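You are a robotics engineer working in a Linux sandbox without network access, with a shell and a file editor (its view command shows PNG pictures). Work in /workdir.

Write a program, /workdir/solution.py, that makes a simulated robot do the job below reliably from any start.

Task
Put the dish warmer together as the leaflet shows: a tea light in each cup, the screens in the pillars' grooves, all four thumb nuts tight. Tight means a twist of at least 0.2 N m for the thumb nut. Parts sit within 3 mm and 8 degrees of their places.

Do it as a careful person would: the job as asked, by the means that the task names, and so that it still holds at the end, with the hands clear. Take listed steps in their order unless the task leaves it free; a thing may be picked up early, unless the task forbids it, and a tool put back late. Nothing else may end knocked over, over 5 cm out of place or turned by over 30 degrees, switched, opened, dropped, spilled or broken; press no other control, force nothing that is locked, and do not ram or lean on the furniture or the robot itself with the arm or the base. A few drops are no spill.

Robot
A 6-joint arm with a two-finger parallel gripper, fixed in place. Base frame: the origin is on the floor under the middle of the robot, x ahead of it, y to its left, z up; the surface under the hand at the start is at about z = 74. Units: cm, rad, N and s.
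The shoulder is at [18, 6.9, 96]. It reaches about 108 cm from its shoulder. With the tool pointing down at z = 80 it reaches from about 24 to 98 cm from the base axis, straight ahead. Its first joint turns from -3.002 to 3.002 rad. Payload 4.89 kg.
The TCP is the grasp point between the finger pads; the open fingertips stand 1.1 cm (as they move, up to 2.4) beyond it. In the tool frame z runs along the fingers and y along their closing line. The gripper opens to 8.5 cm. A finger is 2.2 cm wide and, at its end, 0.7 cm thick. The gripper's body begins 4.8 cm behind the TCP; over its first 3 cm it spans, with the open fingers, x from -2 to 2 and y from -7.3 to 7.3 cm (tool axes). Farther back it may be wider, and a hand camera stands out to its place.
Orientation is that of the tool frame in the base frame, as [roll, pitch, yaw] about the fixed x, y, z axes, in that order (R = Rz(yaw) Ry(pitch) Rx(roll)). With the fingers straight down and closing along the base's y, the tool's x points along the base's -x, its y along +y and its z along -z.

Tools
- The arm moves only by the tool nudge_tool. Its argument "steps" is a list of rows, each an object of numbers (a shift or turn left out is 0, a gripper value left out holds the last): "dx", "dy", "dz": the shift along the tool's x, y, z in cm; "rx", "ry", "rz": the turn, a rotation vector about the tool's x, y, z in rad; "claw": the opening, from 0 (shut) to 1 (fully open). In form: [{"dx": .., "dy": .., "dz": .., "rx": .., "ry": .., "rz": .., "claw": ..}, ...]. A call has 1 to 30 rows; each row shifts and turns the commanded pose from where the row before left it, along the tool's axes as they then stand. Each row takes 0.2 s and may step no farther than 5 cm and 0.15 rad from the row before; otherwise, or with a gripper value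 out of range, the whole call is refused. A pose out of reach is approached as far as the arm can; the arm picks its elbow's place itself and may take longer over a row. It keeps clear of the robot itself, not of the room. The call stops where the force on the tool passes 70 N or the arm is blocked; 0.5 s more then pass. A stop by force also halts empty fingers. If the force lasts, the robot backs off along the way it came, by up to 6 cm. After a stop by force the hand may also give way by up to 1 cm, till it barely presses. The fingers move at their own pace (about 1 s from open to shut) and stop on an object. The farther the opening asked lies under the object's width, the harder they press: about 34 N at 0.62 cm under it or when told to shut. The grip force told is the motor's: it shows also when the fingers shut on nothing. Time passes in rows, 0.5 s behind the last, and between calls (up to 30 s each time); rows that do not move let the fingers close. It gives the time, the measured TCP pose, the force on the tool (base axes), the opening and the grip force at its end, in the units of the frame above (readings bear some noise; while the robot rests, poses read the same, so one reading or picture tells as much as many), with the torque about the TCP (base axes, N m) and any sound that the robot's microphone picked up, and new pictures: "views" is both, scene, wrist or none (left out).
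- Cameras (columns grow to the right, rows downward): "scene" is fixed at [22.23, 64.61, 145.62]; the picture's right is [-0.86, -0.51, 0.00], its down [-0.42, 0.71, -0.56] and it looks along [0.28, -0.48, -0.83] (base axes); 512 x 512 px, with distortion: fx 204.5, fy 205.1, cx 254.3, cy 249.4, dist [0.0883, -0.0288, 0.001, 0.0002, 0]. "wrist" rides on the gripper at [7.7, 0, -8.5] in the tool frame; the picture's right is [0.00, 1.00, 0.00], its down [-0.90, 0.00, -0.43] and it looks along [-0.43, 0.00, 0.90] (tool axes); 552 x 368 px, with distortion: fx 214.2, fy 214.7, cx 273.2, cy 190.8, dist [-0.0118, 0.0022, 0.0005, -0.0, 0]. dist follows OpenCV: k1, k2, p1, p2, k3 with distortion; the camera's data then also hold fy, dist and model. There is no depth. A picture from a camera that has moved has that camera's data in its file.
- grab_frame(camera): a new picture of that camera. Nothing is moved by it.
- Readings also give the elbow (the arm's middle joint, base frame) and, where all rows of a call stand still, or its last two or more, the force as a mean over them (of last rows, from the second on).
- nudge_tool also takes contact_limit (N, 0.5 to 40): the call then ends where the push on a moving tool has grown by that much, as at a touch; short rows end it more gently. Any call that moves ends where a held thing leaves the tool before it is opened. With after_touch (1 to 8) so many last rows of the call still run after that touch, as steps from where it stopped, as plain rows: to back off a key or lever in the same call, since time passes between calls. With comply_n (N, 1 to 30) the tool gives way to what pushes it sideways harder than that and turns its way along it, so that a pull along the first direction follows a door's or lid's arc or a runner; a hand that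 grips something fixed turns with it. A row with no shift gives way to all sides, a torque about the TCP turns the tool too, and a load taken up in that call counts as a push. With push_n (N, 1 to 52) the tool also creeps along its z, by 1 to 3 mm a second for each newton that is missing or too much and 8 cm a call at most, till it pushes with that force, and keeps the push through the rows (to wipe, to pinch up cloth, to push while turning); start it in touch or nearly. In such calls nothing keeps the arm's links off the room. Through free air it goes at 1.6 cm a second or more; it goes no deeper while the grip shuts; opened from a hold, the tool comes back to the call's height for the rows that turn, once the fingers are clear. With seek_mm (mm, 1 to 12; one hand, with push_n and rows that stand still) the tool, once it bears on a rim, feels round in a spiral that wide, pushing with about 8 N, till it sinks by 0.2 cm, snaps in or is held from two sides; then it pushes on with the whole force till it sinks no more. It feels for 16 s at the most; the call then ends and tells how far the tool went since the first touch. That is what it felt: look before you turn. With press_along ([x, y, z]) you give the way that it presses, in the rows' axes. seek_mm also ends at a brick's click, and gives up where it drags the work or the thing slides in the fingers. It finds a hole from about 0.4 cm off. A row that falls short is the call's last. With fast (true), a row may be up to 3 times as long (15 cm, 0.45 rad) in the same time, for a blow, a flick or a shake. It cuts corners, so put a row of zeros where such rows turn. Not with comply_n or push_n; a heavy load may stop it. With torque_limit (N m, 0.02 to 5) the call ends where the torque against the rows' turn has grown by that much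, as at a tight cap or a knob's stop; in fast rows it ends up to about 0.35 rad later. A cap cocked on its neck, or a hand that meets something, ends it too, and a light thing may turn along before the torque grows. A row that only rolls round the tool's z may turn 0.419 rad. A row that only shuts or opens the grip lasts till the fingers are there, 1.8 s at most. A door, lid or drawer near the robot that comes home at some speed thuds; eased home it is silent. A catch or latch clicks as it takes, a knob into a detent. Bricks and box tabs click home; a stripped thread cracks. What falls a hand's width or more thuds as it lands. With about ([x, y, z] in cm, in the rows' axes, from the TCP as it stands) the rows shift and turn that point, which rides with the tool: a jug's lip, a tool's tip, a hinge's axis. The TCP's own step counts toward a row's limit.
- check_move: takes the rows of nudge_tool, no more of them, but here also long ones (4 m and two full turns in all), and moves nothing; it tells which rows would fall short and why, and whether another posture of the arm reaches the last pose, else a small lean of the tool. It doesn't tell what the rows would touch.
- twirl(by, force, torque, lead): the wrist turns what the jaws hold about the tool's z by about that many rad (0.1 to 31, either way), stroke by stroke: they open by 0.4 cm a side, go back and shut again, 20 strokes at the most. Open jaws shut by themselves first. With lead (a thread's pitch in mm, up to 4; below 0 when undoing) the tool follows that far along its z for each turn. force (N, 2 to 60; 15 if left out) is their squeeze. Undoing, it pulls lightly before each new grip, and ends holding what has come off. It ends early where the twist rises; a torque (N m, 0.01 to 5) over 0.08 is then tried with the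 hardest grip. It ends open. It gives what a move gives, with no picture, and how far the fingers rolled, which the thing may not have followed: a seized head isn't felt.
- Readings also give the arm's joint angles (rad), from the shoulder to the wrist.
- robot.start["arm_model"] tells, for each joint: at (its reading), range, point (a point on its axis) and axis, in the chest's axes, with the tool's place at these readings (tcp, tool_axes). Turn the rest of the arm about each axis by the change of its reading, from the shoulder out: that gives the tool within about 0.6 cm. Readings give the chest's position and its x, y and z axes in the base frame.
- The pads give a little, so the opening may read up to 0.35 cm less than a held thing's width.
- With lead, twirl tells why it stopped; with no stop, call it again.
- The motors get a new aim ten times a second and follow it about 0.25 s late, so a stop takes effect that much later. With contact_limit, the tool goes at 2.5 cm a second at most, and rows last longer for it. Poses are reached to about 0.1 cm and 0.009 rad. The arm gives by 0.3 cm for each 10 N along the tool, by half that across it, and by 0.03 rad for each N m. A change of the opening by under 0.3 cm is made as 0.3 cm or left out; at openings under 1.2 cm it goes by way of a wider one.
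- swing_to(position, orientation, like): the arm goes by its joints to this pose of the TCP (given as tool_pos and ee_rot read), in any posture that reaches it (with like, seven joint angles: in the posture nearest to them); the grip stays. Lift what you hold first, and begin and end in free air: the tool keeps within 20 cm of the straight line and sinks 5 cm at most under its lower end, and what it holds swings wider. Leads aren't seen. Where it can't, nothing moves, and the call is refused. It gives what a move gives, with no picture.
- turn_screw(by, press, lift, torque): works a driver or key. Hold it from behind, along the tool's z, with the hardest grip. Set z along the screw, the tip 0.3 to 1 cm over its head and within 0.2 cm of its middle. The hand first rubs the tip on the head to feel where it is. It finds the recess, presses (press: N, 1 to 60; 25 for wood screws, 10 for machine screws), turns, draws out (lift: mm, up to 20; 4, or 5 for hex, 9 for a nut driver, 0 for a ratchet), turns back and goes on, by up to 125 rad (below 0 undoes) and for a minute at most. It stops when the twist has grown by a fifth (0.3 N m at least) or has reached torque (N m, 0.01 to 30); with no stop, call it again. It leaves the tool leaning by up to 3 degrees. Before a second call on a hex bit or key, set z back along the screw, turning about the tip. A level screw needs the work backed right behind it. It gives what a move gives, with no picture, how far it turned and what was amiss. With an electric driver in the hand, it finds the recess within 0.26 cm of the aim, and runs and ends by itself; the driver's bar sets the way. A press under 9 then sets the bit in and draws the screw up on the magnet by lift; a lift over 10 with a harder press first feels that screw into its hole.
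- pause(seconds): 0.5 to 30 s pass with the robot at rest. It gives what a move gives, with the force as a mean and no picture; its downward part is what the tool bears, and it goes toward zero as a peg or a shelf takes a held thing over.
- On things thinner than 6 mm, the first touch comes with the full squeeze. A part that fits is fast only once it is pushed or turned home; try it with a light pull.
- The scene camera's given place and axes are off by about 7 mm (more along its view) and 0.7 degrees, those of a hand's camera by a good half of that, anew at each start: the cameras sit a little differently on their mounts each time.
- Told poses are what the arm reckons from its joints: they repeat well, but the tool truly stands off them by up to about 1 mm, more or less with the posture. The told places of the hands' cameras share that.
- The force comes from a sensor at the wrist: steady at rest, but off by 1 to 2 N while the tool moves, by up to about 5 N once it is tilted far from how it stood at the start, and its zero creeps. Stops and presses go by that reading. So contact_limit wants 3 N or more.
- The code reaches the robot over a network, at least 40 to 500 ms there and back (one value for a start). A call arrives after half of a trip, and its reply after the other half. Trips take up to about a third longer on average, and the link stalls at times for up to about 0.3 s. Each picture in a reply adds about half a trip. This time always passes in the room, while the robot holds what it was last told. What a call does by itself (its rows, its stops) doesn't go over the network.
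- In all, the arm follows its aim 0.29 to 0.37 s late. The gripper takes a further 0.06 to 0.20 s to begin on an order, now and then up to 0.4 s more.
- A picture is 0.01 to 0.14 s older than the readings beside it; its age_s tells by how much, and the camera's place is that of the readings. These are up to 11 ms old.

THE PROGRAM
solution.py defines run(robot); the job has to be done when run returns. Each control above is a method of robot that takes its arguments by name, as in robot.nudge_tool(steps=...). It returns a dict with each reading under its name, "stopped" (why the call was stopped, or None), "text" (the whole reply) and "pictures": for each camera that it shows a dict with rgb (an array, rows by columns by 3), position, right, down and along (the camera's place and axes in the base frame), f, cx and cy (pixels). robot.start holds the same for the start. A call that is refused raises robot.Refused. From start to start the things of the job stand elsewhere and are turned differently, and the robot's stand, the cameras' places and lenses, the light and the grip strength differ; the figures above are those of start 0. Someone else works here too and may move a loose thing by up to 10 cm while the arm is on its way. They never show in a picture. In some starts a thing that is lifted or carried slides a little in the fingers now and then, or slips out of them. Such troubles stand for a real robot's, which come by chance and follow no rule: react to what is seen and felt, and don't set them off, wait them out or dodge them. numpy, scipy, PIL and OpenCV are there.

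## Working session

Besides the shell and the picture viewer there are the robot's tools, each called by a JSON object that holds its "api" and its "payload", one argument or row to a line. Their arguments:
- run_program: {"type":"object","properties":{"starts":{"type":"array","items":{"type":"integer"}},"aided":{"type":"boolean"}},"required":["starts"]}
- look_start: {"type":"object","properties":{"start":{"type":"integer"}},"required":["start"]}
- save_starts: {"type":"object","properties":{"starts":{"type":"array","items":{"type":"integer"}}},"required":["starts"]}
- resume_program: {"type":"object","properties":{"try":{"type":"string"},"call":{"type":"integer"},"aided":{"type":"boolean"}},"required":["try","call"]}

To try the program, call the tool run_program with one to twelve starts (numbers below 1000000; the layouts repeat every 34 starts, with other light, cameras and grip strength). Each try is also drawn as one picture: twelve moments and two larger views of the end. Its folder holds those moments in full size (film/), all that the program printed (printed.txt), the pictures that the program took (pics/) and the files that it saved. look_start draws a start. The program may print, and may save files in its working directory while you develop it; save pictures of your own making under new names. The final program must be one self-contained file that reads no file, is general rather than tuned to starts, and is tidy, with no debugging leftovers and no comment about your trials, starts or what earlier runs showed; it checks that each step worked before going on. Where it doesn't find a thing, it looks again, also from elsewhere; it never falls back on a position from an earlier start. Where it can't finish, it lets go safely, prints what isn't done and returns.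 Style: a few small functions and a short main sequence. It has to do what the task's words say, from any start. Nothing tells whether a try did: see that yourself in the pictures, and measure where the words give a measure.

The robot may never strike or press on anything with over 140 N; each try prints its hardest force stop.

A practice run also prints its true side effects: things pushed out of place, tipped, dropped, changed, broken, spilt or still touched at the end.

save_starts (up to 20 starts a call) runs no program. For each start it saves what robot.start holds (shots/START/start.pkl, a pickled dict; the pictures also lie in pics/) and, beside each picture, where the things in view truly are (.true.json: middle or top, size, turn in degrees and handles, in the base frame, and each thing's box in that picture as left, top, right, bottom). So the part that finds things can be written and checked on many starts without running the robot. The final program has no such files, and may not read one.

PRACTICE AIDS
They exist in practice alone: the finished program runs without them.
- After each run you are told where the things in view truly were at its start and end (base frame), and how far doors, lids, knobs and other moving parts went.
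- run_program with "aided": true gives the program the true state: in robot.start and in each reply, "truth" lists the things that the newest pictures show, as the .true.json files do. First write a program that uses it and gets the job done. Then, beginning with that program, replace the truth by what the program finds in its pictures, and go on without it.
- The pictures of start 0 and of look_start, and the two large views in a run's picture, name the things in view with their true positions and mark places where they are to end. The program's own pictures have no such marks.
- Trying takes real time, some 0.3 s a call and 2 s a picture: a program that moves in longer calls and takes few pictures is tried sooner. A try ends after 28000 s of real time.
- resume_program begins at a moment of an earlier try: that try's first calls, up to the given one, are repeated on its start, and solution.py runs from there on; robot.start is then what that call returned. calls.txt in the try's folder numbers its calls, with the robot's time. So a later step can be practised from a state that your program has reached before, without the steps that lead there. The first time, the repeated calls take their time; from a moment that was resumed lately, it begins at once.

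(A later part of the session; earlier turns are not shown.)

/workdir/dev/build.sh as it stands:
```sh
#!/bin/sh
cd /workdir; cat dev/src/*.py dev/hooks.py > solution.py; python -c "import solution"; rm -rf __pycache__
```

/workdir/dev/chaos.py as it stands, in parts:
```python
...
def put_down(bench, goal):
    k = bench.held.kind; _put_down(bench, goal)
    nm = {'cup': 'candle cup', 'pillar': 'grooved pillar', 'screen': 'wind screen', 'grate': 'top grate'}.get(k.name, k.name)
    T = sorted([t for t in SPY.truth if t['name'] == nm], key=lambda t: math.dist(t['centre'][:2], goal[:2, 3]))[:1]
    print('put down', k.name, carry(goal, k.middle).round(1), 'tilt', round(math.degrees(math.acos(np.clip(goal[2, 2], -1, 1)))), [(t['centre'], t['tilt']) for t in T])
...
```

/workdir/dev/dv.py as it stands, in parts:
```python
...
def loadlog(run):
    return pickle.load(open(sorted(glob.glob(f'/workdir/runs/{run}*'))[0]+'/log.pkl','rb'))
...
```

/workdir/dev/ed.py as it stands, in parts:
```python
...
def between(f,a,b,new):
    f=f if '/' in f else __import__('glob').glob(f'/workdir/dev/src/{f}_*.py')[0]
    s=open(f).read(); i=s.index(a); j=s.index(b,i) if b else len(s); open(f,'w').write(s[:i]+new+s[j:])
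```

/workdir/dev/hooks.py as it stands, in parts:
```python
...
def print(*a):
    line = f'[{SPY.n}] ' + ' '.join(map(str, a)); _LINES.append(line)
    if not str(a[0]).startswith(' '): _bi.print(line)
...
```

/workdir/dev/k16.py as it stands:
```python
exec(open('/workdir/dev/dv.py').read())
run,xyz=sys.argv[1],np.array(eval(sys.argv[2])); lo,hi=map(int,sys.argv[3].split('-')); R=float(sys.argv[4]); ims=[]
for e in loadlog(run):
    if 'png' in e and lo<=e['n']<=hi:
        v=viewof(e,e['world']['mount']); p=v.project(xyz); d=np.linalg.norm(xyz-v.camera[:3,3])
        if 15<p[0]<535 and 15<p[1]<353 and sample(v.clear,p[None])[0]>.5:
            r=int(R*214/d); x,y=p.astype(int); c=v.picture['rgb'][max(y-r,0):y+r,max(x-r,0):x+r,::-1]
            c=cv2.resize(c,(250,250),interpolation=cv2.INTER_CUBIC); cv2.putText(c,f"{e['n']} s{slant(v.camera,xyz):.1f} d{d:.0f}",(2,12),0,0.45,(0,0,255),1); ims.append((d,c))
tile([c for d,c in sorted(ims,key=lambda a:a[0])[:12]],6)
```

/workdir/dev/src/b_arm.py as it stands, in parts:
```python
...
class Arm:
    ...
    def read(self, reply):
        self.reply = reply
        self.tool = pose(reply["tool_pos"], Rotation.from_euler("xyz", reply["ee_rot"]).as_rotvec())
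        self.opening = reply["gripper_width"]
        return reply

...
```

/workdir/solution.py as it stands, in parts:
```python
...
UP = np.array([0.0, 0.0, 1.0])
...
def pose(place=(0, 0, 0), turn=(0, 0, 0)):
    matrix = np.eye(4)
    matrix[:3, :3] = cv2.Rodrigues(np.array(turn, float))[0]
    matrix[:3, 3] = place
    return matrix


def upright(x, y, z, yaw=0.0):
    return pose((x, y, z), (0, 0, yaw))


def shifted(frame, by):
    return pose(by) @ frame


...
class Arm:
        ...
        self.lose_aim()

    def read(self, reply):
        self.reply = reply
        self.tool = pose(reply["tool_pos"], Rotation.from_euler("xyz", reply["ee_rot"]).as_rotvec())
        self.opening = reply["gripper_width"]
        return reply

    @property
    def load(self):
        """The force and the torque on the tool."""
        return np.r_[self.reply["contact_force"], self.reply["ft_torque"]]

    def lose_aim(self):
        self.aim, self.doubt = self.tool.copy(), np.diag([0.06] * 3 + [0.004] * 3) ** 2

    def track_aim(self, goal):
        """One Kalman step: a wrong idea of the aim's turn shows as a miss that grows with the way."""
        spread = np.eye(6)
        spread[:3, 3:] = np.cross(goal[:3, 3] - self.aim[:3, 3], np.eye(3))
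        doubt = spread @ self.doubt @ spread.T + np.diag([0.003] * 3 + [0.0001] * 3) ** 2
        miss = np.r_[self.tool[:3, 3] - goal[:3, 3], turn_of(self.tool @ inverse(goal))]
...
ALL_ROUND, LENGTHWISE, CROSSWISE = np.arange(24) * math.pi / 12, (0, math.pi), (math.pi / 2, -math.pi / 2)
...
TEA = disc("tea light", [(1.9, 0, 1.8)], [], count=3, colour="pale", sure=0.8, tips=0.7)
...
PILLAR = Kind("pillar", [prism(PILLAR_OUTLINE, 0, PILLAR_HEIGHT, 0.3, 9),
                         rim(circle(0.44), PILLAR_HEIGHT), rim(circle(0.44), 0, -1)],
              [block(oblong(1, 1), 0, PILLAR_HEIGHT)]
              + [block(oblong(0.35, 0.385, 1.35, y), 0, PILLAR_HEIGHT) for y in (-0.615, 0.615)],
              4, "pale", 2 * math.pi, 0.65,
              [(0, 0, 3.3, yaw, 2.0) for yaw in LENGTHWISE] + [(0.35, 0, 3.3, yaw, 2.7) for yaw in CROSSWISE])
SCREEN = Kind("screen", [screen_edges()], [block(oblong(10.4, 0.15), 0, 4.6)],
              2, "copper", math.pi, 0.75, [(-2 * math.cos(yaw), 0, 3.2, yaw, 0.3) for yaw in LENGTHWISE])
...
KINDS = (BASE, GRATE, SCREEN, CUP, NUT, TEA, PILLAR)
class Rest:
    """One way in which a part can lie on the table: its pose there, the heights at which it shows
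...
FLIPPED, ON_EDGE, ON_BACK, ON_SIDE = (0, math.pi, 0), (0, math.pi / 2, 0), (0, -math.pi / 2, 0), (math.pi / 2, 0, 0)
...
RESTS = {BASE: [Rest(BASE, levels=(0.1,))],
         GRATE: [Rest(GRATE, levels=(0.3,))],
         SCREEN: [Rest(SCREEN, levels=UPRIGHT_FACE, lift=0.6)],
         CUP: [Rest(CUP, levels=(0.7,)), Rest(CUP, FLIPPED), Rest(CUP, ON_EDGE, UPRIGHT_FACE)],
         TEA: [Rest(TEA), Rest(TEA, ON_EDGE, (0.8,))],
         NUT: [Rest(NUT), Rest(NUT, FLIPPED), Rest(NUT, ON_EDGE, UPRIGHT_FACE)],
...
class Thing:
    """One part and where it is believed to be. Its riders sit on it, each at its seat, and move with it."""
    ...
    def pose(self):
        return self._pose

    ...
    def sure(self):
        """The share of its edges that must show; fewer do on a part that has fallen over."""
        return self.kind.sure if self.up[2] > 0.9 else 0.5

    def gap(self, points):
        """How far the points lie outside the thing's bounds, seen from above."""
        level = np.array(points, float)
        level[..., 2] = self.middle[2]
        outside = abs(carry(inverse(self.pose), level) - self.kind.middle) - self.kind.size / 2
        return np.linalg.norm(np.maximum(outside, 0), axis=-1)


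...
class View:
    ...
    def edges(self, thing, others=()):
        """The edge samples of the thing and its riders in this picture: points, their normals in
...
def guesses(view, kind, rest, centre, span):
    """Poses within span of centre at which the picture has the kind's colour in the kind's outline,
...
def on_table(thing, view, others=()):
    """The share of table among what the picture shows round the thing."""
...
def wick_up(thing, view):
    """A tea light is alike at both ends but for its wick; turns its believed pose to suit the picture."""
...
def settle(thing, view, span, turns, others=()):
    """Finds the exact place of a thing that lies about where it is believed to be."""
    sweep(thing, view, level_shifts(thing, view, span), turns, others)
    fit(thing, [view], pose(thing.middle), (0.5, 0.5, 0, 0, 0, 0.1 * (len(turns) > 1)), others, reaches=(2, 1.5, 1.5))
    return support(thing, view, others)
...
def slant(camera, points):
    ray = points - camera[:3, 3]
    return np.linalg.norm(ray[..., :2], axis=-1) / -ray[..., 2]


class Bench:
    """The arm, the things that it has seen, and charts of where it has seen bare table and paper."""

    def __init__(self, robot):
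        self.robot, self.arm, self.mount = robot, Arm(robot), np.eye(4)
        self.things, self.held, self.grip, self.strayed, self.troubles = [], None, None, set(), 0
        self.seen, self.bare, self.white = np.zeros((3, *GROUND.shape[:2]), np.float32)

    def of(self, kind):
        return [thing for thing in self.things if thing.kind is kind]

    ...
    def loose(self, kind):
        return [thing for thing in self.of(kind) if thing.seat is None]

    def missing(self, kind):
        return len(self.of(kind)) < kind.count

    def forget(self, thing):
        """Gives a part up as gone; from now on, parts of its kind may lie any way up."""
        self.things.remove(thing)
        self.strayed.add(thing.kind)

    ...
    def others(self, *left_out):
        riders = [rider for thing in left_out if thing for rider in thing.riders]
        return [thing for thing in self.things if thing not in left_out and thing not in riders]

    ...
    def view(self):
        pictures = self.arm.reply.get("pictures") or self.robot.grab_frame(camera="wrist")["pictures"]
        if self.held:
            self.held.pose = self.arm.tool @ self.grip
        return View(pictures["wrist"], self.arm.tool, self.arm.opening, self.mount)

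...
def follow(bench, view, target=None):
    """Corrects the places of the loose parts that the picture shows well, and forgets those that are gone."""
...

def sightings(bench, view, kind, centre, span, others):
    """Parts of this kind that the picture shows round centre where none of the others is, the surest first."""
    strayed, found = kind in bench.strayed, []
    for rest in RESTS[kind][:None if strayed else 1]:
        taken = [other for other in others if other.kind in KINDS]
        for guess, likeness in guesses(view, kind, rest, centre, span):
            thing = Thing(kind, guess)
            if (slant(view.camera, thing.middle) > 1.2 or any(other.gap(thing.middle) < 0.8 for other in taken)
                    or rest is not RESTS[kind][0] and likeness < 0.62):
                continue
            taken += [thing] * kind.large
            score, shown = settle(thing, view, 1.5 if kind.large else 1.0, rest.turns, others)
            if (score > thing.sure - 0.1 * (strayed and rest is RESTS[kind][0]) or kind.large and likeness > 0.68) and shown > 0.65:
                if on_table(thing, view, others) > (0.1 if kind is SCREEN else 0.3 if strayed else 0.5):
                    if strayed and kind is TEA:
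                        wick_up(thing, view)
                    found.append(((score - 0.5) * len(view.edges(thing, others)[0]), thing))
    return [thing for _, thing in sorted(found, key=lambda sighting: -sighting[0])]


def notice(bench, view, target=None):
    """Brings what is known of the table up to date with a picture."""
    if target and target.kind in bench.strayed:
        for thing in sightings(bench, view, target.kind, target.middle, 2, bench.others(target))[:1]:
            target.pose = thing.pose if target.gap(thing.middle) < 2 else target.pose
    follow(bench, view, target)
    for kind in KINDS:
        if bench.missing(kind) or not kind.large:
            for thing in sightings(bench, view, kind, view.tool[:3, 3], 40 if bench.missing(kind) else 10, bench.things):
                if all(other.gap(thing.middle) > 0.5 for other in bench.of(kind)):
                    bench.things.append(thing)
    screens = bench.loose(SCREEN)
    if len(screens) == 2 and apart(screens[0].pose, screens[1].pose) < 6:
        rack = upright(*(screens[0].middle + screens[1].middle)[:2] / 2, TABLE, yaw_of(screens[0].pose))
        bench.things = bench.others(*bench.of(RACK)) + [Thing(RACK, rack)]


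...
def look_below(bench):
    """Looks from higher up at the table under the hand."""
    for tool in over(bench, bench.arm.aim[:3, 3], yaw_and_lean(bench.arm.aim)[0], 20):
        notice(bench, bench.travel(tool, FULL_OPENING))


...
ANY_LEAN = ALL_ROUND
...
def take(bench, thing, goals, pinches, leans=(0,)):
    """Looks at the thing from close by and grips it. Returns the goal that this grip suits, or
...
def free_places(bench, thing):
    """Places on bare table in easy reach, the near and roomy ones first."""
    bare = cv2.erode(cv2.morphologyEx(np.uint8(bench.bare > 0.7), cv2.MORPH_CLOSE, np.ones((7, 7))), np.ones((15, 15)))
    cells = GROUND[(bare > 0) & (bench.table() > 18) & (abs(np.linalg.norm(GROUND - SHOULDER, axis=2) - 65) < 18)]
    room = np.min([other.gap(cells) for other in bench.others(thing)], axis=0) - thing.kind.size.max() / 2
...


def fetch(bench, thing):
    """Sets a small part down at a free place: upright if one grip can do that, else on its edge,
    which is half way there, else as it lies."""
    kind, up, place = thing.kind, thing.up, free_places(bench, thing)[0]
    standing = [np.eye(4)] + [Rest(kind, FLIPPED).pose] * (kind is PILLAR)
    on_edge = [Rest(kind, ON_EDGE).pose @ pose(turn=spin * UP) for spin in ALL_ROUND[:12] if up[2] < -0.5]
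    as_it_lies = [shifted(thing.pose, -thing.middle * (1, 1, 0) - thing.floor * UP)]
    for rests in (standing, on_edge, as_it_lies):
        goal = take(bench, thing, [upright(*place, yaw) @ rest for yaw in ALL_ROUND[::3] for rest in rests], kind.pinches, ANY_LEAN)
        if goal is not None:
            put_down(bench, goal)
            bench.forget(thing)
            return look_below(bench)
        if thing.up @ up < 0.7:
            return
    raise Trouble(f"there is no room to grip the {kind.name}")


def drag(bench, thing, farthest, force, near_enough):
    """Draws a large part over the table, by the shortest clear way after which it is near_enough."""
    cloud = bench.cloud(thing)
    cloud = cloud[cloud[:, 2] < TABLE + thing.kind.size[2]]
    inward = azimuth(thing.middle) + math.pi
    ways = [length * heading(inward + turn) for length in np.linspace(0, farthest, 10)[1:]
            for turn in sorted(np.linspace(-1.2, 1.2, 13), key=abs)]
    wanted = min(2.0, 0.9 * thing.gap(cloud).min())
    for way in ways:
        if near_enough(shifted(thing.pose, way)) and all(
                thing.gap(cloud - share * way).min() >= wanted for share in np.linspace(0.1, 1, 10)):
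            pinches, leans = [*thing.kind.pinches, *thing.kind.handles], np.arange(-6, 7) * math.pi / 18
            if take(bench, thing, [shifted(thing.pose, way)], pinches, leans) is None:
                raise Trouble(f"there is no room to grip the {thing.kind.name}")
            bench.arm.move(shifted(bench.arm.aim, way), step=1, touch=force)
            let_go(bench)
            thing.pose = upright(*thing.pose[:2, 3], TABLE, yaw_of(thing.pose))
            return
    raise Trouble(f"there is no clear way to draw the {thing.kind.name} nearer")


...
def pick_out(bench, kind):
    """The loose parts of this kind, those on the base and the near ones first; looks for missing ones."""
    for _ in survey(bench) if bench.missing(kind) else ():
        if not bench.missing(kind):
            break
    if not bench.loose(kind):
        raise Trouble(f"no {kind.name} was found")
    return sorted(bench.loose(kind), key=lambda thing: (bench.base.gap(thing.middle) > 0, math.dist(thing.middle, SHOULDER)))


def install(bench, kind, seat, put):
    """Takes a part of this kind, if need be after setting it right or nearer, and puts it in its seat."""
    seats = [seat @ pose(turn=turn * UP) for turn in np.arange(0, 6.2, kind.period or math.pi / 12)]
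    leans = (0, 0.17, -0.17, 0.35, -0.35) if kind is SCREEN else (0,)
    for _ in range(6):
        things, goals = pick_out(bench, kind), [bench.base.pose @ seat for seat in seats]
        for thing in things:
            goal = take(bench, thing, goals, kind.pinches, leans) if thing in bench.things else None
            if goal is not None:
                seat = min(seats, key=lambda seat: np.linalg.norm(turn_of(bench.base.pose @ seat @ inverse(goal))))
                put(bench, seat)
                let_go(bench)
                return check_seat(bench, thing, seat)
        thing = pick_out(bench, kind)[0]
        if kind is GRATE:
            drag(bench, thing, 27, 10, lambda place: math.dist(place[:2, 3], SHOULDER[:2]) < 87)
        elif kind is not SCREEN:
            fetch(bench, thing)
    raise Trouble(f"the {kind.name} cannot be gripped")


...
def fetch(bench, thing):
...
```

{"api": "run_program", "payload": {
  "starts": [2,8],
  "aided": true
}}

```text
start 2: the program ran to its end; ended at 417 s after 161 calls; force stops 0; side effects: none; picture: runs/024_start2/film.png
truly, at the start (base frame, cm): warmer base middle [75.7, -26.2, 78.5], turned -135.0 degrees; candle cup middle [77.1, -5.6, 74.7], turned -156.0 degrees; tea light middle [73.1, -73.6, 74.9], turned -158.0 degrees; candle cup middle [40.3, -31.7, 74.7], turned -130.0 degrees; tea light middle [74.0, -44.3, 74.9], turned 95.0 degrees; candle cup middle [69.7, -59.2, 74.7], turned -116.0 degrees; tea light middle [55.1, -34.4, 74.9], turned 23.0 degrees; grooved pillar middle [49.0, -62.8, 77.1], turned -22.0 degrees; grooved pillar middle [62.9, -45.5, 77.1], turned -25.0 degrees; grooved pillar middle [34.9, -38.3, 77.1], turned -36.0 degrees; grooved pillar middle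 [62.2, -57.9, 77.1], turned -48.0 degrees; wind screen middle [94.0, -10.6, 76.9], turned -45.0 degrees; wind screen middle [90.5, -14.1, 76.9], turned -45.0 degrees; top grate middle [105.5, 2.5, 75.1], turned 153.0 degrees; thumb nut middle [56.8, -52.7, 74.7], turned -34.0 degrees; thumb nut middle [47.1, -50.5, 74.7], turned 18.0 degrees
truly, at the end (base frame, cm): warmer base middle [75.7, -26.2, 78.5], turned -135.0 degrees; candle cup middle [75.7, -26.2, 75.9], turned -126.0 degrees; tea light middle [40.5, -46.9, 74.9], turned 120.0 degrees; candle cup middle [70.8, -31.0, 75.9], turned 154.0 degrees; tea light middle [75.6, -26.1, 76.6], turned 123.0 degrees; candle cup middle [80.5, -21.3, 76.0], turned -11.0 degrees; tea light middle [70.9, -30.9, 76.6], turned -68.0 degrees; grooved pillar middle [49.0, -62.8, 77.1], turned -22.0 degrees; grooved pillar middle [62.9, -45.5, 77.1], turned -25.0 degrees; grooved pillar middle [34.9, -38.3, 77.1], turned -36.0 degrees; grooved pillar middle [62.2, -57.9, 77.1], turned -48.0 degrees; wind screen middle [94.0, -10.6, 76.9], turned -45.0 degrees; wind screen middle [90.5, -14.1, 76.9], turned -45.0 degrees; top grate middle [105.5, 2.5, 75.1], turned 153.0 degrees; thumb nut middle [56.8, -52.7, 74.7], turned -34.0 degrees; thumb nut middle [67.4, -13.2, 74.7], turned 92.0 degrees
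[22] Trouble: the fingers shut to 0.0 cm on the cup.
[104] fetch tea light [ 73.5 -73.7  74.9] up [0. 0. 1.]
[115] put down tea light [ 35.  -54.   74.9] tilt 0 [([35.0, -53.9, 74.9], 0)]
[123] Trouble: the held thing left the tool (test).
[127] DROP tea light ['persist', 'install', 'put_tea', 'bring'] tool [ 35.  -54.   88.9] from [ 35. -54.] on base [-48.5   9.1  14.9] [([40.5, -46.9, 74.9], 180), ([70.9, -30.9, 76.6], 0)]
[135] fetch tea light [106.   43.6  75.9] up [-1.  0.  0.]
[135] Trouble: there is no room to grip the tea light.
[141] fetch tea light [106.   43.6  75.9] up [-1.  0.  0.]
[141] Trouble: there is no room to grip the tea light.
[145] fetch tea light [106.   43.6  75.9] up [-1.  0.  0.]
[145] Trouble: there is no room to grip the tea light.
[149] fetch tea light [106.   43.6  75.9] up [-1.  0.  0.]
[149] Trouble: there is no room to grip the tea light.
[153] fetch tea light [106.   43.6  75.9] up [-1.  0.  0.]
[153] Trouble: there is no room to grip the tea light.
[157] fetch tea light [106.   43.6  75.9] up [-1.  0.  0.]
[157] Trouble: there is no room to grip the tea light.
[161] Not in place: 1 x grate, 2 x screen, 4 x thumb nut, 1 x tea light, 4 x pillar
cpu 31 seated 5

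start 8: the program ran to its end; ended at 415 s after 171 calls; force stops 0; side effects: none; picture: runs/024_start8/film.png
truly, at the start (base frame, cm): warmer base middle [59.4, -19.5, 78.5], turned 158.0 degrees; candle cup middle [52.6, -47.4, 74.7], turned -132.0 degrees; tea light middle [75.0, -32.1, 74.9], turned -161.0 degrees; candle cup middle [37.8, -62.0, 74.7], turned 139.0 degrees; tea light middle [27.4, -36.5, 74.9], turned 174.0 degrees; candle cup middle [64.4, -54.9, 74.7], turned -176.0 degrees; tea light middle [31.6, -55.0, 74.9], turned 169.0 degrees; grooved pillar middle [67.2, -68.2, 77.1], turned -63.0 degrees; grooved pillar middle [75.9, -42.9, 77.1], turned 69.0 degrees; grooved pillar middle [41.1, -37.8, 77.1], turned -29.0 degrees; grooved pillar middle [47.1, -62.7, 77.1], turned 43.0 degrees; wind screen middle [83.4, -14.1, 76.9], turned -45.0 degrees; wind screen middle [79.9, -17.6, 76.9], turned -45.0 degrees; top grate middle [98.2, -2.6, 75.1], turned -52.0 degrees; thumb nut middle [60.8, -47.1, 74.7], turned 158.0 degrees; thumb nut middle [47.5, -51.9, 74.7], turned -92.0 degrees
truly, at the end (base frame, cm): warmer base middle [59.4, -19.5, 78.5], turned 158.0 degrees; candle cup middle [59.3, -19.5, 76.0], turned -109.0 degrees; tea light middle [75.0, -33.7, 74.9], turned 134.0 degrees; candle cup middle [65.6, -22.1, 75.9], turned 172.0 degrees; tea light middle [28.0, -36.0, 74.9], turned -144.0 degrees; candle cup middle [53.0, -17.0, 76.0], turned -3.0 degrees; tea light middle [65.5, -22.0, 76.6], turned -121.0 degrees; grooved pillar middle [67.2, -68.2, 77.1], turned -63.0 degrees; grooved pillar middle [75.9, -42.9, 77.1], turned 69.0 degrees; grooved pillar middle [41.1, -37.8, 77.1], turned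 -29.0 degrees; grooved pillar middle [47.1, -62.7, 77.1], turned 43.0 degrees; wind screen middle [83.4, -14.1, 76.9], turned -45.0 degrees; wind screen middle [79.9, -17.6, 76.9], turned -45.0 degrees; top grate middle [98.2, -2.6, 75.1], turned -52.0 degrees; thumb nut middle [60.8, -47.1, 74.7], turned 158.0 degrees; thumb nut middle [47.5, -51.9, 74.7], turned -92.0 degrees
[27] Trouble: the fingers shut to 0.0 cm on the cup.
[87] Trouble: the held thing left the tool (test).
[91] DROP tea light ['persist', 'install', 'put_tea', 'bring'] tool [ 27.4 -36.5  87.1] from [ 27.4 -36.5] on base [23.4 27.6 13.1] [([26.6, -37.0, 74.9], 180), ([31.6, -55.0, 74.9], 0)]
[119] Trouble: the held thing left the tool (test).
[123] DROP tea light ['persist', 'install', 'put_tea', 'bring'] tool [ 75.  -32.2  87.4] from [ 75.  -32.2] on base [-19.3   5.9  13.4] [([75.0, -33.7, 74.9], 180), ([65.5, -22.0, 76.6], 0)]
[125] fetch tea light [ 26.6 -36.9  74.9] up [-0.  0. -1.]
[134] put down tea light [ 27.6 -36.4  75.9] tilt 90 [([27.8, -36.3, 75.9], 90)]
[135] fetch tea light [ 27.8 -36.3  75.9] up [-1.  0.  0.]
[146] put down tea light [ 28.  -36.   74.9] tilt 0 [([28.0, -36.0, 74.9], 0)]
[147] fetch tea light [ 19.5 -18.8  75.9] up [ 1.  0. -0.]
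[147] Trouble: there is no room to grip the tea light.
[151] fetch tea light [ 19.5 -18.8  75.9] up [ 1.  0. -0.]
[151] Trouble: there is no room to grip the tea light.
[155] fetch tea light [ 19.5 -18.8  75.9] up [ 1.  0. -0.]
[155] Trouble: there is no room to grip the tea light.
[159] fetch tea light [ 19.5 -18.8  75.9] up [ 1.  0. -0.]
[159] Trouble: there is no room to grip the tea light.
[163] fetch tea light [ 19.5 -18.8  75.9] up [ 1.  0. -0.]
[163] Trouble: there is no room to grip the tea light.
[167] fetch tea light [ 19.5 -18.8  75.9] up [ 1.  0. -0.]
[167] Trouble: there is no room to grip the tea light.
[171] Not in place: 1 x grate, 2 x screen, 4 x thumb nut, 2 x tea light, 4 x pillar
cpu 37 seated 4
```

```bash
cd /workdir; python dev/k18.py tea 024_start2 106,43.6 127-135 024_start8 19.5,-18.8 87-147 | cut -c1-150; cp dev/out/a.jpg dev/out/b.jpg; python dev/lv.py 024_start2 3 0.9 19-25; python - <<'EOF'
import cv2,numpy as np
ims=[cv2.imread(f'/workdir/dev/out/{n}.jpg')[:340] for n in 'ba']; w=max(i.shape[1] for i in ims)
cv2.imwrite('/workdir/dev/out/a.jpg',np.vstack([cv2.copyMakeBorder(i,0,0,0,w-i.shape[1],0) for i in ims]))
EOF
```

```text
135 d55 s1.1 0: -1 s0.44 l0.63 t0.3 | 1: 4 s0.59 l0.74 t0.5
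90 d31 s0.6 
92 d32 s0.6 
96 d41 s0.3 
131 d28 s1.0 0: -12 s0.15 l0.50 t0.5 | 1: -3 s0.42 l0.59 t0.5
143 d27 s1.0 0: -10 s0.21 l0.50 t0.5 | 1: -14 s0.20 l0.44 t0.3
147 d34 s0.7 0: -1 s0.44 l0.66 t0.5 | 1: 9 s0.79 l0.86 t0.5
```

View /workdir/dev/out/a.jpg

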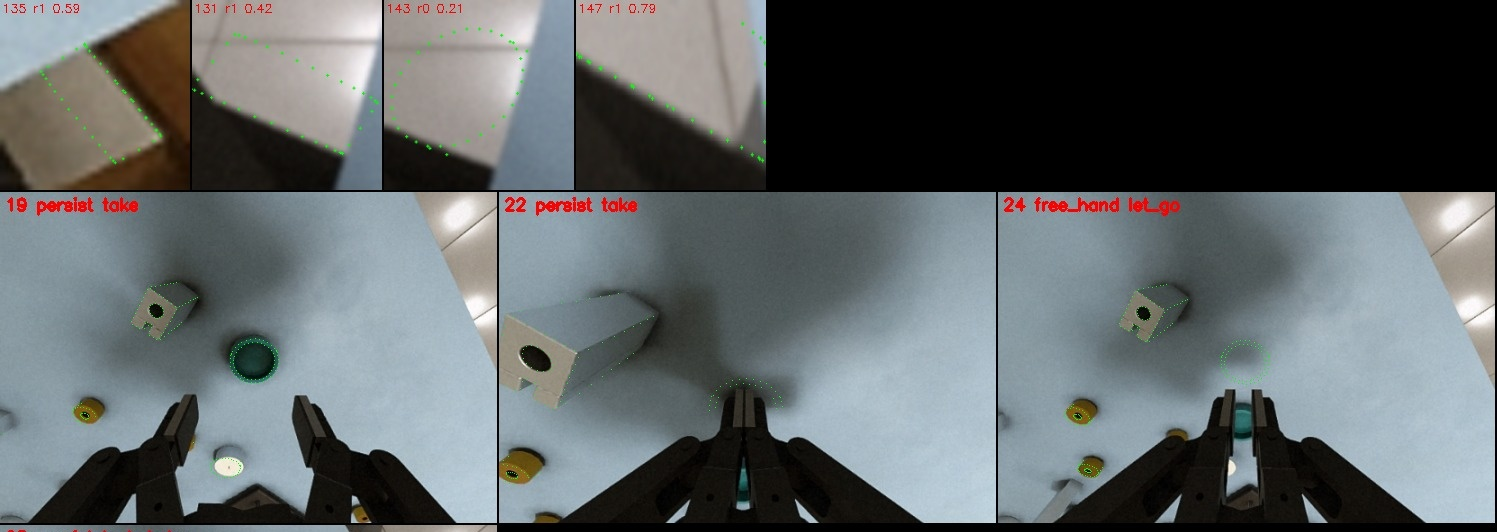

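```bash
cd /workdir; python - <<'EOF'
import sys; sys.path.insert(0,'dev'); from ed import *
between('f','def sightings(','    screens = bench.loose(SCREEN)','''def sightings(bench, view, kind, centre, span, others):
    """Parts of this kind that the picture shows round centre where none of the others is, the surest first."""
    strayed, found = kind in bench.strayed, []
    for rest in RESTS[kind][:None if strayed else 1]:
        taken = [other for other in others if other.kind in KINDS]
        for guess, likeness in guesses(view, kind, rest, centre, span):
            thing = Thing(kind, guess)
            if (slant(view.camera, thing.middle) > 1.2 or any(other.gap(thing.middle) < 0.8 for other in taken)
                    or thing.fallen and likeness < 0.62):
                continue
            taken += [thing] * kind.large
            score, shown = settle(thing, view, 1.5 if kind.large else 1.0, rest.turns, others)
            lenient = strayed and not thing.fallen
            if (score > thing.sure - 0.1 * lenient or kind.large and likeness > 0.68) and shown > 0.65:
                if on_table(thing, view, others) > (0.1 if kind is SCREEN else 0.3 if lenient else 0.5 + 0.1 * strayed):
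                    if strayed and kind is TEA:
                        wick_up(thing, view)
                    found.append(((score - 0.5) * len(view.edges(thing, others)[0]), thing))
    return [thing for _, thing in sorted(found, key=lambda sighting: -sighting[0])]


def notice(bench, view, target=None):
    """Brings what is known of the table up to date with a picture."""
    if target and target.kind in bench.strayed:
        for thing in sightings(bench, view, target.kind, target.middle, 2, bench.others(target))[:1]:
            target.pose = thing.pose if target.gap(thing.middle) < 2 else target.pose
    follow(bench, view, target)
    for kind in KINDS:
        if bench.missing(kind) or not kind.large:
            for thing in sightings(bench, view, kind, view.tool[:3, 3], 40 if bench.missing(kind) else 10, bench.things):
                if all(other.gap(thing.middle) > 0.5 for other in bench.of(kind) + bench.mirages * thing.fallen):
                    bench.things.append(thing)
''')
sub('c','''    @property
    def sure(self):''','''    @property
    def fallen(self):
        return bool(self.up[2] < 0.9)

    @property
    def sure(self):''')
sub('c','return self.kind.sure if self.up[2] > 0.9 else 0.5','return 0.5 if self.fallen else self.kind.sure')
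sub('f','''    """The arm, the things that it has seen, and charts of where it has seen bare table and paper."""''','''    """The arm, the things that it has seen, and charts of where it has seen bare table and paper.
    Mirages are sightings of fallen parts that came to nothing."""''')
sub('f','self.things, self.held, self.grip, self.strayed, self.troubles = [], None, None, set(), 0','self.things, self.held, self.grip = [], None, None\n        self.strayed, self.mirages, self.troubles = set(), [], 0')
between('g','def fetch(','def drag(','''def fetch(bench, thing):
    """Sets a small part down at a free place: upright if one grip can do that, else on its edge,
    which is half way there, else as it lies."""
    kind, up, place = thing.kind, thing.up, free_places(bench, thing)[0]
    standing = [np.eye(4)] + [Rest(kind, FLIPPED).pose] * (kind is PILLAR)
    on_edge = [Rest(kind, ON_EDGE).pose @ pose(turn=spin * UP) for spin in ALL_ROUND[:12] if up[2] < -0.5]
    as_it_lies = [shifted(thing.pose, -thing.middle * (1, 1, 0) - thing.floor * UP)]
    bench.mirages.append(Thing(kind, thing.pose))
    for rests in (standing, on_edge, as_it_lies):
        goal = take(bench, thing, [upright(*place, yaw) @ rest for yaw in ALL_ROUND[::3] for rest in rests], kind.pinches, ANY_LEAN)
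        if goal is not None:
            bench.mirages.pop()
            put_down(bench, goal)
            bench.forget(thing)
            return look_below(bench)
        if thing.up @ up < 0.7:
            return bench.mirages.pop()
    bench.forget(thing)


''')
sub('h','''    if not bench.loose(kind):
        raise''','''    if not bench.loose(kind):
        bench.mirages = []
        raise''')
sub('h','''    for _ in range(6):
        things, goals''','''    for _ in range(10):
        things, goals''')
EOF
dev/build.sh; cat dev/chaos.py >> solution.py; python -c "import solution"; rm -rf __pycache__
```

```text
(no output)
```

{"api": "run_program", "payload": {
  "starts": [8,9],
  "aided": true
}}

```text
start 8: the program ran to its end; ended at 2465 s after 883 calls; force stops 0; side effects: none; picture: runs/025_start8/film.png
truly, at the start (base frame, cm): warmer base middle [59.4, -19.5, 78.5], turned 158.0 degrees; candle cup middle [52.6, -47.4, 74.7], turned -132.0 degrees; tea light middle [75.0, -32.1, 74.9], turned -161.0 degrees; candle cup middle [37.8, -62.0, 74.7], turned 139.0 degrees; tea light middle [27.4, -36.5, 74.9], turned 174.0 degrees; candle cup middle [64.4, -54.9, 74.7], turned -176.0 degrees; tea light middle [31.6, -55.0, 74.9], turned 169.0 degrees; grooved pillar middle [67.2, -68.2, 77.1], turned -63.0 degrees; grooved pillar middle [75.9, -42.9, 77.1], turned 69.0 degrees; grooved pillar middle [41.1, -37.8, 77.1], turned -29.0 degrees; grooved pillar middle [47.1, -62.7, 77.1], turned 43.0 degrees; wind screen middle [83.4, -14.1, 76.9], turned -45.0 degrees; wind screen middle [79.9, -17.6, 76.9], turned -45.0 degrees; top grate middle [98.2, -2.6, 75.1], turned -52.0 degrees; thumb nut middle [60.8, -47.1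, 74.7], turned 158.0 degrees; thumb nut middle [47.5, -51.9, 74.7], turned -92.0 degrees
truly, at the end (base frame, cm): warmer base middle [59.4, -19.5, 78.5], turned 158.0 degrees; candle cup middle [65.7, -22.1, 75.9], turned -139.0 degrees; tea light middle [53.2, -17.1, 76.6], turned -80.0 degrees; candle cup middle [59.4, -19.5, 75.9], turned -138.0 degrees; tea light middle [59.3, -19.5, 76.6], turned -24.0 degrees; candle cup middle [53.1, -17.0, 75.9], turned -3.0 degrees; tea light middle [65.6, -22.0, 76.6], turned -122.0 degrees; grooved pillar middle [67.8, -29.1, 78.3], turned -144.0 degrees; grooved pillar middle [71.7, -18.6, 78.3], turned 158.0 degrees; grooved pillar middle [51.0, -10.3, 78.3], turned -22.0 degrees; grooved pillar middle [46.9, -20.4, 78.3], turned -21.0 degrees; wind screen middle [83.4, -14.1, 76.9], turned -45.0 degrees; wind screen middle [79.6, -18.0, 78.3], turned -44.0 degrees; top grate middle [98.2, -2.6, 75.1], turned -52.0 degrees; thumb nut middle [60.8, -47.1, 74.7], turned 158.0 degrees; thumb nut middle [47.5, -51.9, 74.7], turned -92.0 degrees
 0 [([52.1, -65.4, 77.1], 0)]
[540] Trouble: the held thing left the tool (test).
[544] DROP grooved pillar ['persist', 'install', 'put_on_rods', 'bring'] tool [ 52.1 -65.1  89.5] from [ 52.1 -65.1] on base [-10.2  45.   15.5] [([46.7, -61.3, 75.3], 90), ([62.7, -53.1, 75.0], 90)]
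[546] fetch pillar [ 46.6 -61.3  75.4] up [-1.  0.  0.]
[548] fetch pillar [ 46.7 -61.3  75.4] up [1. 0. 0.]
[556] put down pillar [ 48.  -65.6  77.1] tilt 180 [([48.0, -65.7, 77.1], 180)]
[572] fetch pillar [91.3 43.2 75. ] up [0. 1. 0.]
[574] Trouble: the pillar is not where it was seen.
[581] fetch pillar [  7.8 -30.2  75. ] up [0. 1. 0.]
[593] Trouble: the looks at the pillar do not agree.
[596] fetch pillar [  7.9 -29.5  75. ] up [0. 1. 0.]
[598] Trouble: the pillar is not where it was seen.
[608] fetch pillar [ 95.9 -31.1  75. ] up [0. 1. 0.]
[633] Trouble: no pillar was found.
[637] fetch pillar [ 62.7 -53.   75. ] up [0. 1. 0.]
[651] put down pillar [ 54.4 -64.   77.1] tilt 0 [([54.4, -64.0, 77.1], 0)]
[659] Trouble: the held thing left the tool (test).
[663] DROP grooved pillar ['persist', 'install', 'put_on_rods', 'bring'] tool [ 54.7 -63.9  88. ] from [ 54.7 -64. ] on base [-12.3  42.9  14. ] [([64.1, -68.7, 75.0], 90), ([67.6, -28.8, 78.3], 180)]
[665] fetch pillar [ 64.1 -68.7  75. ] up [0. 1. 0.]
[674] put down pillar [ 54.2 -64.2  77.1] tilt 180 [([54.4, -64.2, 77.1], 180)]
[682] Trouble: the pillar does not show in the fingers.
[690] put down pillar [ 54.4 -64.2  77.1] tilt 0 [([54.4, -64.2, 77.1], 180)]
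[729] Trouble: the screen does not meet the pillars.
[735] put down screen [ 79.9 -17.6  76.9] tilt 0 [([80.0, -17.7, 76.9], 0)]
[751] Trouble: the screen does not meet the pillars.
[757] put down screen [ 80.  -17.7  76.9] tilt 0 [([79.9, -17.7, 76.9], 0)]
[773] Trouble: the screen does not meet the pillars.
[779] put down screen [ 80.  -17.7  76.9] tilt 0 [([80.0, -17.8, 76.9], 0)]
[809] Trouble: the screen does not meet the pillars.
[817] put down screen [ 80.  -17.8  76.9] tilt 0 [([80.0, -18.0, 76.9], 8)]
[831] Trouble: the screen does not meet the pillars.
[839] put down screen [ 79.7 -18.2  76.9] tilt 0 [([79.6, -18.1, 78.3], 1)]
[853] Trouble: the screen does not meet the pillars.
[859] put down screen [ 79.6 -18.2  76.9] tilt 0 [([79.6, -18.1, 78.3], 0)]
[875] Trouble: the screen does not meet the pillars.
[881] put down screen [ 79.7 -18.1  76.9] tilt 0 [([79.6, -18.0, 78.3], 0)]
[883] Not in place: 1 x grate, 2 x screen, 4 x thumb nut
cpu 310 seated 10

start 9: the program ran to its end; ended at 1783 s after 676 calls; force stops 0; side effects: none; picture: runs/025_start9/film.png
truly, at the start (base frame, cm): warmer base middle [72.1, -36.8, 78.5], turned -135.0 degrees; candle cup middle [87.4, -44.0, 74.7], turned 119.0 degrees; tea light middle [39.6, -34.7, 74.9], turned -103.0 degrees; candle cup middle [49.7, -42.5, 74.7], turned 118.0 degrees; tea light middle [59.2, -56.3, 74.9], turned 136.0 degrees; candle cup middle [58.1, -74.5, 74.7], turned 123.0 degrees; tea light middle [38.9, -47.6, 74.9], turned 33.0 degrees; grooved pillar middle [62.9, -69.4, 77.1], turned -32.0 degrees; grooved pillar middle [76.0, -50.9, 77.1], turned -96.0 degrees; grooved pillar middle [72.0, -57.1, 77.1], turned -96.0 degrees; grooved pillar middle [55.6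, -37.6, 77.1], turned 43.0 degrees; wind screen middle [90.5, -21.2, 76.9], turned -45.0 degrees; top grate middle [95.7, -0.2, 75.1], turned 161.0 degrees; thumb nut middle [48.6, -30.6, 74.7], turned -157.0 degrees
truly, at the end (base frame, cm): warmer base middle [72.1, -36.8, 78.5], turned -135.0 degrees; candle cup middle [76.9, -32.0, 75.9], turned -19.0 degrees; tea light middle [67.4, -41.6, 76.6], turned -180.0 degrees; candle cup middle [67.3, -41.6, 75.9], turned -2.0 degrees; tea light middle [72.0, -36.8, 76.6], turned 150.0 degrees; candle cup middle [72.0, -36.8, 75.9], turned -146.0 degrees; tea light middle [76.9, -32.1, 76.6], turned 162.0 degrees; grooved pillar middle [83.9, -32.7, 78.3], turned -135.0 degrees; grooved pillar middle [76.1, -25.0, 78.3], turned -134.0 degrees; grooved pillar middle [68.2, -48.5, 78.3], turned 45.0 degrees; grooved pillar middle [60.3, -40.8, 78.3], turned 46.0 degrees; wind screen middle [91.8, -23.2, 78.3], turned -43.0 degrees; wind screen middle [68.2, -32.9, 77.5], turned 45.0 degrees; top grate middle [95.7, -0.2, 75.1], turned 161.0 degrees; thumb nut middle [53.1, -65.0, 74.7], turned 36.0 degrees; thumb nut middle [45.5, -59.4, 74.7], turned -164.0 degrees
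[ 45.5 -45.6  87.8] from [ 45.5 -45.5] on base [-24.9  12.4  13.8] [([49.0, -38.7, 75.0], 90), ([76.4, -53.7, 75.0], 90)]
[261] fetch pillar [ 35.3 -16.8  75. ] up [0. 1. 0.]
[266] Trouble: the fingers shut to 0.0 cm on the pillar.
[270] fetch pillar [ 36.3 -15.3  75. ] up [0. 1. 0.]
[275] Trouble: the fingers shut to 0.0 cm on the pillar.
[279] fetch pillar [ 37.1 -14.5  75. ] up [0. 1. 0.]
[281] Trouble: the pillar is not where it was seen.
[285] fetch pillar [ 33.  -18.4  77.1] up [0. 0. 1.]
[287] Trouble: the pillar is not where it was seen.
[291] fetch pillar [ 48.8 -38.7  75. ] up [0. 1. 0.]
[300] put down pillar [ 44.8 -43.8  77.1] tilt 0 [([44.9, -43.8, 77.1], 180)]
[316] fetch pillar [ 73.7 -70.1  75. ] up [0. 1. 0.]
[322] fetch pillar [ 76.1 -53.7  75. ] up [0. 1. 0.]
[333] put down pillar [ 46. -46.  75.] tilt 90 [([46.1, -46.1, 75.0], 90)]
[359] Trouble: no pillar was found.
[386] fetch pillar [ 73.9 -69.6  75. ] up [0. 1. 0.]
[395] fetch pillar [ 46.  -46.1  75. ] up [0. 1. 0.]
[403] put down pillar [ 46.2 -46.2  77.1] tilt 0 [([46.5, -46.3, 77.1], 180)]
[411] Trouble: the held thing left the tool (test).
[415] DROP grooved pillar ['persist', 'install', 'put_on_rods', 'bring'] tool [ 46.4 -46.3  90.5] from [ 46.1 -46. ] on base [-24.9  11.3  16.5] [([60.3, -40.8, 78.3], 180), ([36.9, -33.3, 75.3], 90)]
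[417] fetch pillar [ 36.7 -33.2  75.4] up [-1.  0.  0.]
[426] put down pillar [ 34.8 -33.2  77.1] tilt 0 [([34.9, -33.3, 77.1], 0)]
[464] Trouble: the screen does not meet the pillars.
[470] put down screen [ 86.9 -24.8  76.9] tilt 0 [([87.5, -25.3, 76.9], 0)]
[527] Trouble: the screen does not meet the pillars.
[533] put down screen [ 90.4 -21.3  76.9] tilt 0 [([91.1, -21.8, 76.9], 0)]
[571] Trouble: the screen does not meet the pillars.
[579] put down screen [ 91.  -21.8  76.9] tilt 0 [([91.6, -22.5, 77.9], 10)]
[593] Trouble: the screen does not meet the pillars.
[601] put down screen [ 92.9 -24.5  76.9] tilt 0 [([92.4, -23.8, 78.3], 0)]
[619] Trouble: the screen does not meet the pillars.
[625] put down screen [ 92.3 -23.8  76.9] tilt 0 [([92.6, -23.8, 78.3], 0)]
[641] Trouble: the screen does not meet the pillars.
[647] put down screen [ 92.5 -23.9  76.9] tilt 0 [([92.7, -23.9, 78.3], 0)]
[652] Trouble: the screen is not where it was seen.
[668] Trouble: the screen does not meet the pillars.
[674] put down screen [ 94.  -25.4  76.9] tilt 0 [([91.8, -23.2, 78.3], 0)]
[676] Not in place: 1 x grate, 1 x screen, 4 x thumb nut
cpu 208 seated 11
```

```bash
cd /workdir; awk -F'[][]' '$2>=445 && $2<=572' runs/025_start9/lines.txt | grep -v base | cut -c1-170; echo; awk -F'[][]' '$2>=560 && $2<=760' runs/025_start8/lines.txt | grep -v base | grep -E "seat|screen" | cut -c1-170
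```

```text
[447]     screen [-0.01 -0.03  0.  ] [-0.     0.     0.001] [0.74 0.37] at [-2.01 -0.03  5.68]
[456]     lower screen 5.2 -> 6.19 True [-0.4, 0.7, 0.2] [-0.12, -0.04, -0.02]
[458]     screen [0.81 0.06 0.  ] [ 0.     0.    -0.006] [0.9  0.49] at [-1.2   0.03  5.67]
[461]     lower screen 5.4 -> 6.19 True [-1.7, -2.0, -0.7] [-0.16, 0.07, -0.05]
[464]     lower screen 5.2 -> 5.31 False [-0.3, -0.8, 2.2] [0.12, -0.13, -0.01]
[464] Trouble: the screen does not meet the pillars.
[470] put down screen [ 86.9 -24.8  76.9] tilt 0 [([87.5, -25.3, 76.9], 0)]
[477]     screen [-0.02 -0.01  0.  ] [-0.     0.     0.002] [0.78 0.43] at [-2.02 -0.01  5.69]
[486]     lower screen 5.2 -> 6.18 True [-0.1, 0.4, 1.5] [-0.04, -0.01, 0.01]
[488]     screen [-0.05  0.06  0.  ] [ 0.    -0.    -0.005] [0.89 0.45] at [-2.07  0.05  5.67]
[493]     lower screen 5.4 -> 5.4 False [0.0, 0.3, 0.4] [-0.07, -0.05, 0.02]
[494]     lower screen -0.5 -> -0.01 True [0.2, -0.2, 1.4] [-0.01, -0.04, 0.0]
[497]   seat screen True [-0.    0.04  0.  ] [ 0.     0.    -0.006] 0.9
[502]     screen [ 0.   -0.06  0.  ] [ 0.    -0.     0.004] [0.73 0.44] at [-2.   -0.06  5.57]
[509]     lower screen 5.2 -> 6.19 True [-0.4, -0.1, 1.5] [-0.02, -0.1, 0.01]
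[511]     screen [0.8  0.03 0.  ] [-0.     0.     0.001] [0.89 0.38] at [-1.2  -0.03  5.56]
[524]     lower screen 5.4 -> 6.1 True [-2.2, -1.6, -0.9] [-0.18, 0.06, 0.0]
[527]     lower screen 5.2 -> 5.33 False [-0.7, 0.1, 2.0] [0.05, -0.16, 0.02]
[527] Trouble: the screen does not meet the pillars.
[533] put down screen [ 90.4 -21.3  76.9] tilt 0 [([91.1, -21.8, 76.9], 0)]
[540]     screen [-0.03 -0.05  0.  ] [-0.     0.     0.002] [0.82 0.43] at [-2.03 -0.05  5.58]
[547]     lower screen 5.2 -> 6.17 True [0.0, 0.6, 1.8] [-0.13, -0.07, 0.0]
[549]     screen [ 0.8   0.02 -0.  ] [0.    0.    0.001] [0.89 0.38] at [-1.23 -0.03  5.55]
[568]     lower screen 5.4 -> 6.26 True [-1.7, -1.9, -1.2] [-0.2, 0.13, -0.03]
[571]     lower screen 5.2 -> 5.32 False [-1.0, 0.3, 2.1] [0.02, -0.2, 0.02]
[571] Trouble: the screen does not meet the pillars.

[572]   seat pillar True [-0.16  0.1  -0.04] [0.009 0.028 0.006] 0.68
[708]   seat pillar True [ 0.01 -0.04 -0.03] [-0.012  0.002  0.003] 0.68
[712]     screen [-0.07 -0.03  0.  ] [-0.     0.     0.001] [0.66 0.42] at [-2.07 -0.03  5.65]
[721]     lower screen 5.2 -> 6.12 True [0.5, -0.3, 0.2] [0.02, -0.02, -0.06]
[723]     screen [ 0.01  0.02 -0.  ] [ 0.     0.    -0.001] [0.87 0.42] at [-2.06 -0.    5.57]
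[726]     lower screen 5.4 -> 5.49 False [1.2, -0.9, 2.5] [0.12, 0.19, -0.05]
[729]     lower screen 5.2 -> 5.31 False [2.0, -0.3, 2.2] [0.06, 0.25, -0.05]
[729] Trouble: the screen does not meet the pillars.
[735] put down screen [ 79.9 -17.6  76.9] tilt 0 [([80.0, -17.7, 76.9], 0)]
[742]     screen [ 0.   -0.08 -0.  ] [ 0.    -0.     0.005] [0.62 0.41] at [-2.   -0.08  5.62]
[751]     lower screen 5.2 -> 5.31 False [1.1, -1.0, 2.6] [0.15, 0.15, -0.05]
[751] Trouble: the screen does not meet the pillars.
[757] put down screen [ 80.  -17.7  76.9] tilt 0 [([79.9, -17.7, 76.9], 0)]
```

```bash
cd /workdir; python dev/lv.py 025_start9 3 2 150,0,410,200 447 458 488 511 549 477; cp dev/out/a.jpg dev/out/b.jpg; python dev/k16.py 025_start8 "67.7,-29,81" 555-730 3; python - <<'EOF'
import cv2,numpy as np
ims=[cv2.imread(f'/workdir/dev/out/{n}.jpg') for n in 'ba']; ims[1]=ims[1][:252]; w=max(i.shape[1] for i in ims)
cv2.imwrite('/workdir/dev/out/a.jpg',np.vstack([cv2.copyMakeBorder(i,0,0,0,w-i.shape[1],0) for i in ims]))
exec(open('/workdir/dev/dv.py').read())
last=None
for e in loadlog('025_start8'):
    for t in e.get('truth',[]):
        if t['name']=='grooved pillar' and math.dist(t['centre'][:2],(67.7,-29))<2 and (t['yaw'],t['tilt'])!=last: last=(t['yaw'],t['tilt']); print(e['n'],t['centre'],last,e['stack'][-2:])
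EOF
```

```text
565 [67.7, -28.7, 88.7] (158.0, 180) ['bring', 'bring']
732 [67.8, -29.1, 78.3] (-144.0, 180) ['put_down', 'put_down']
```

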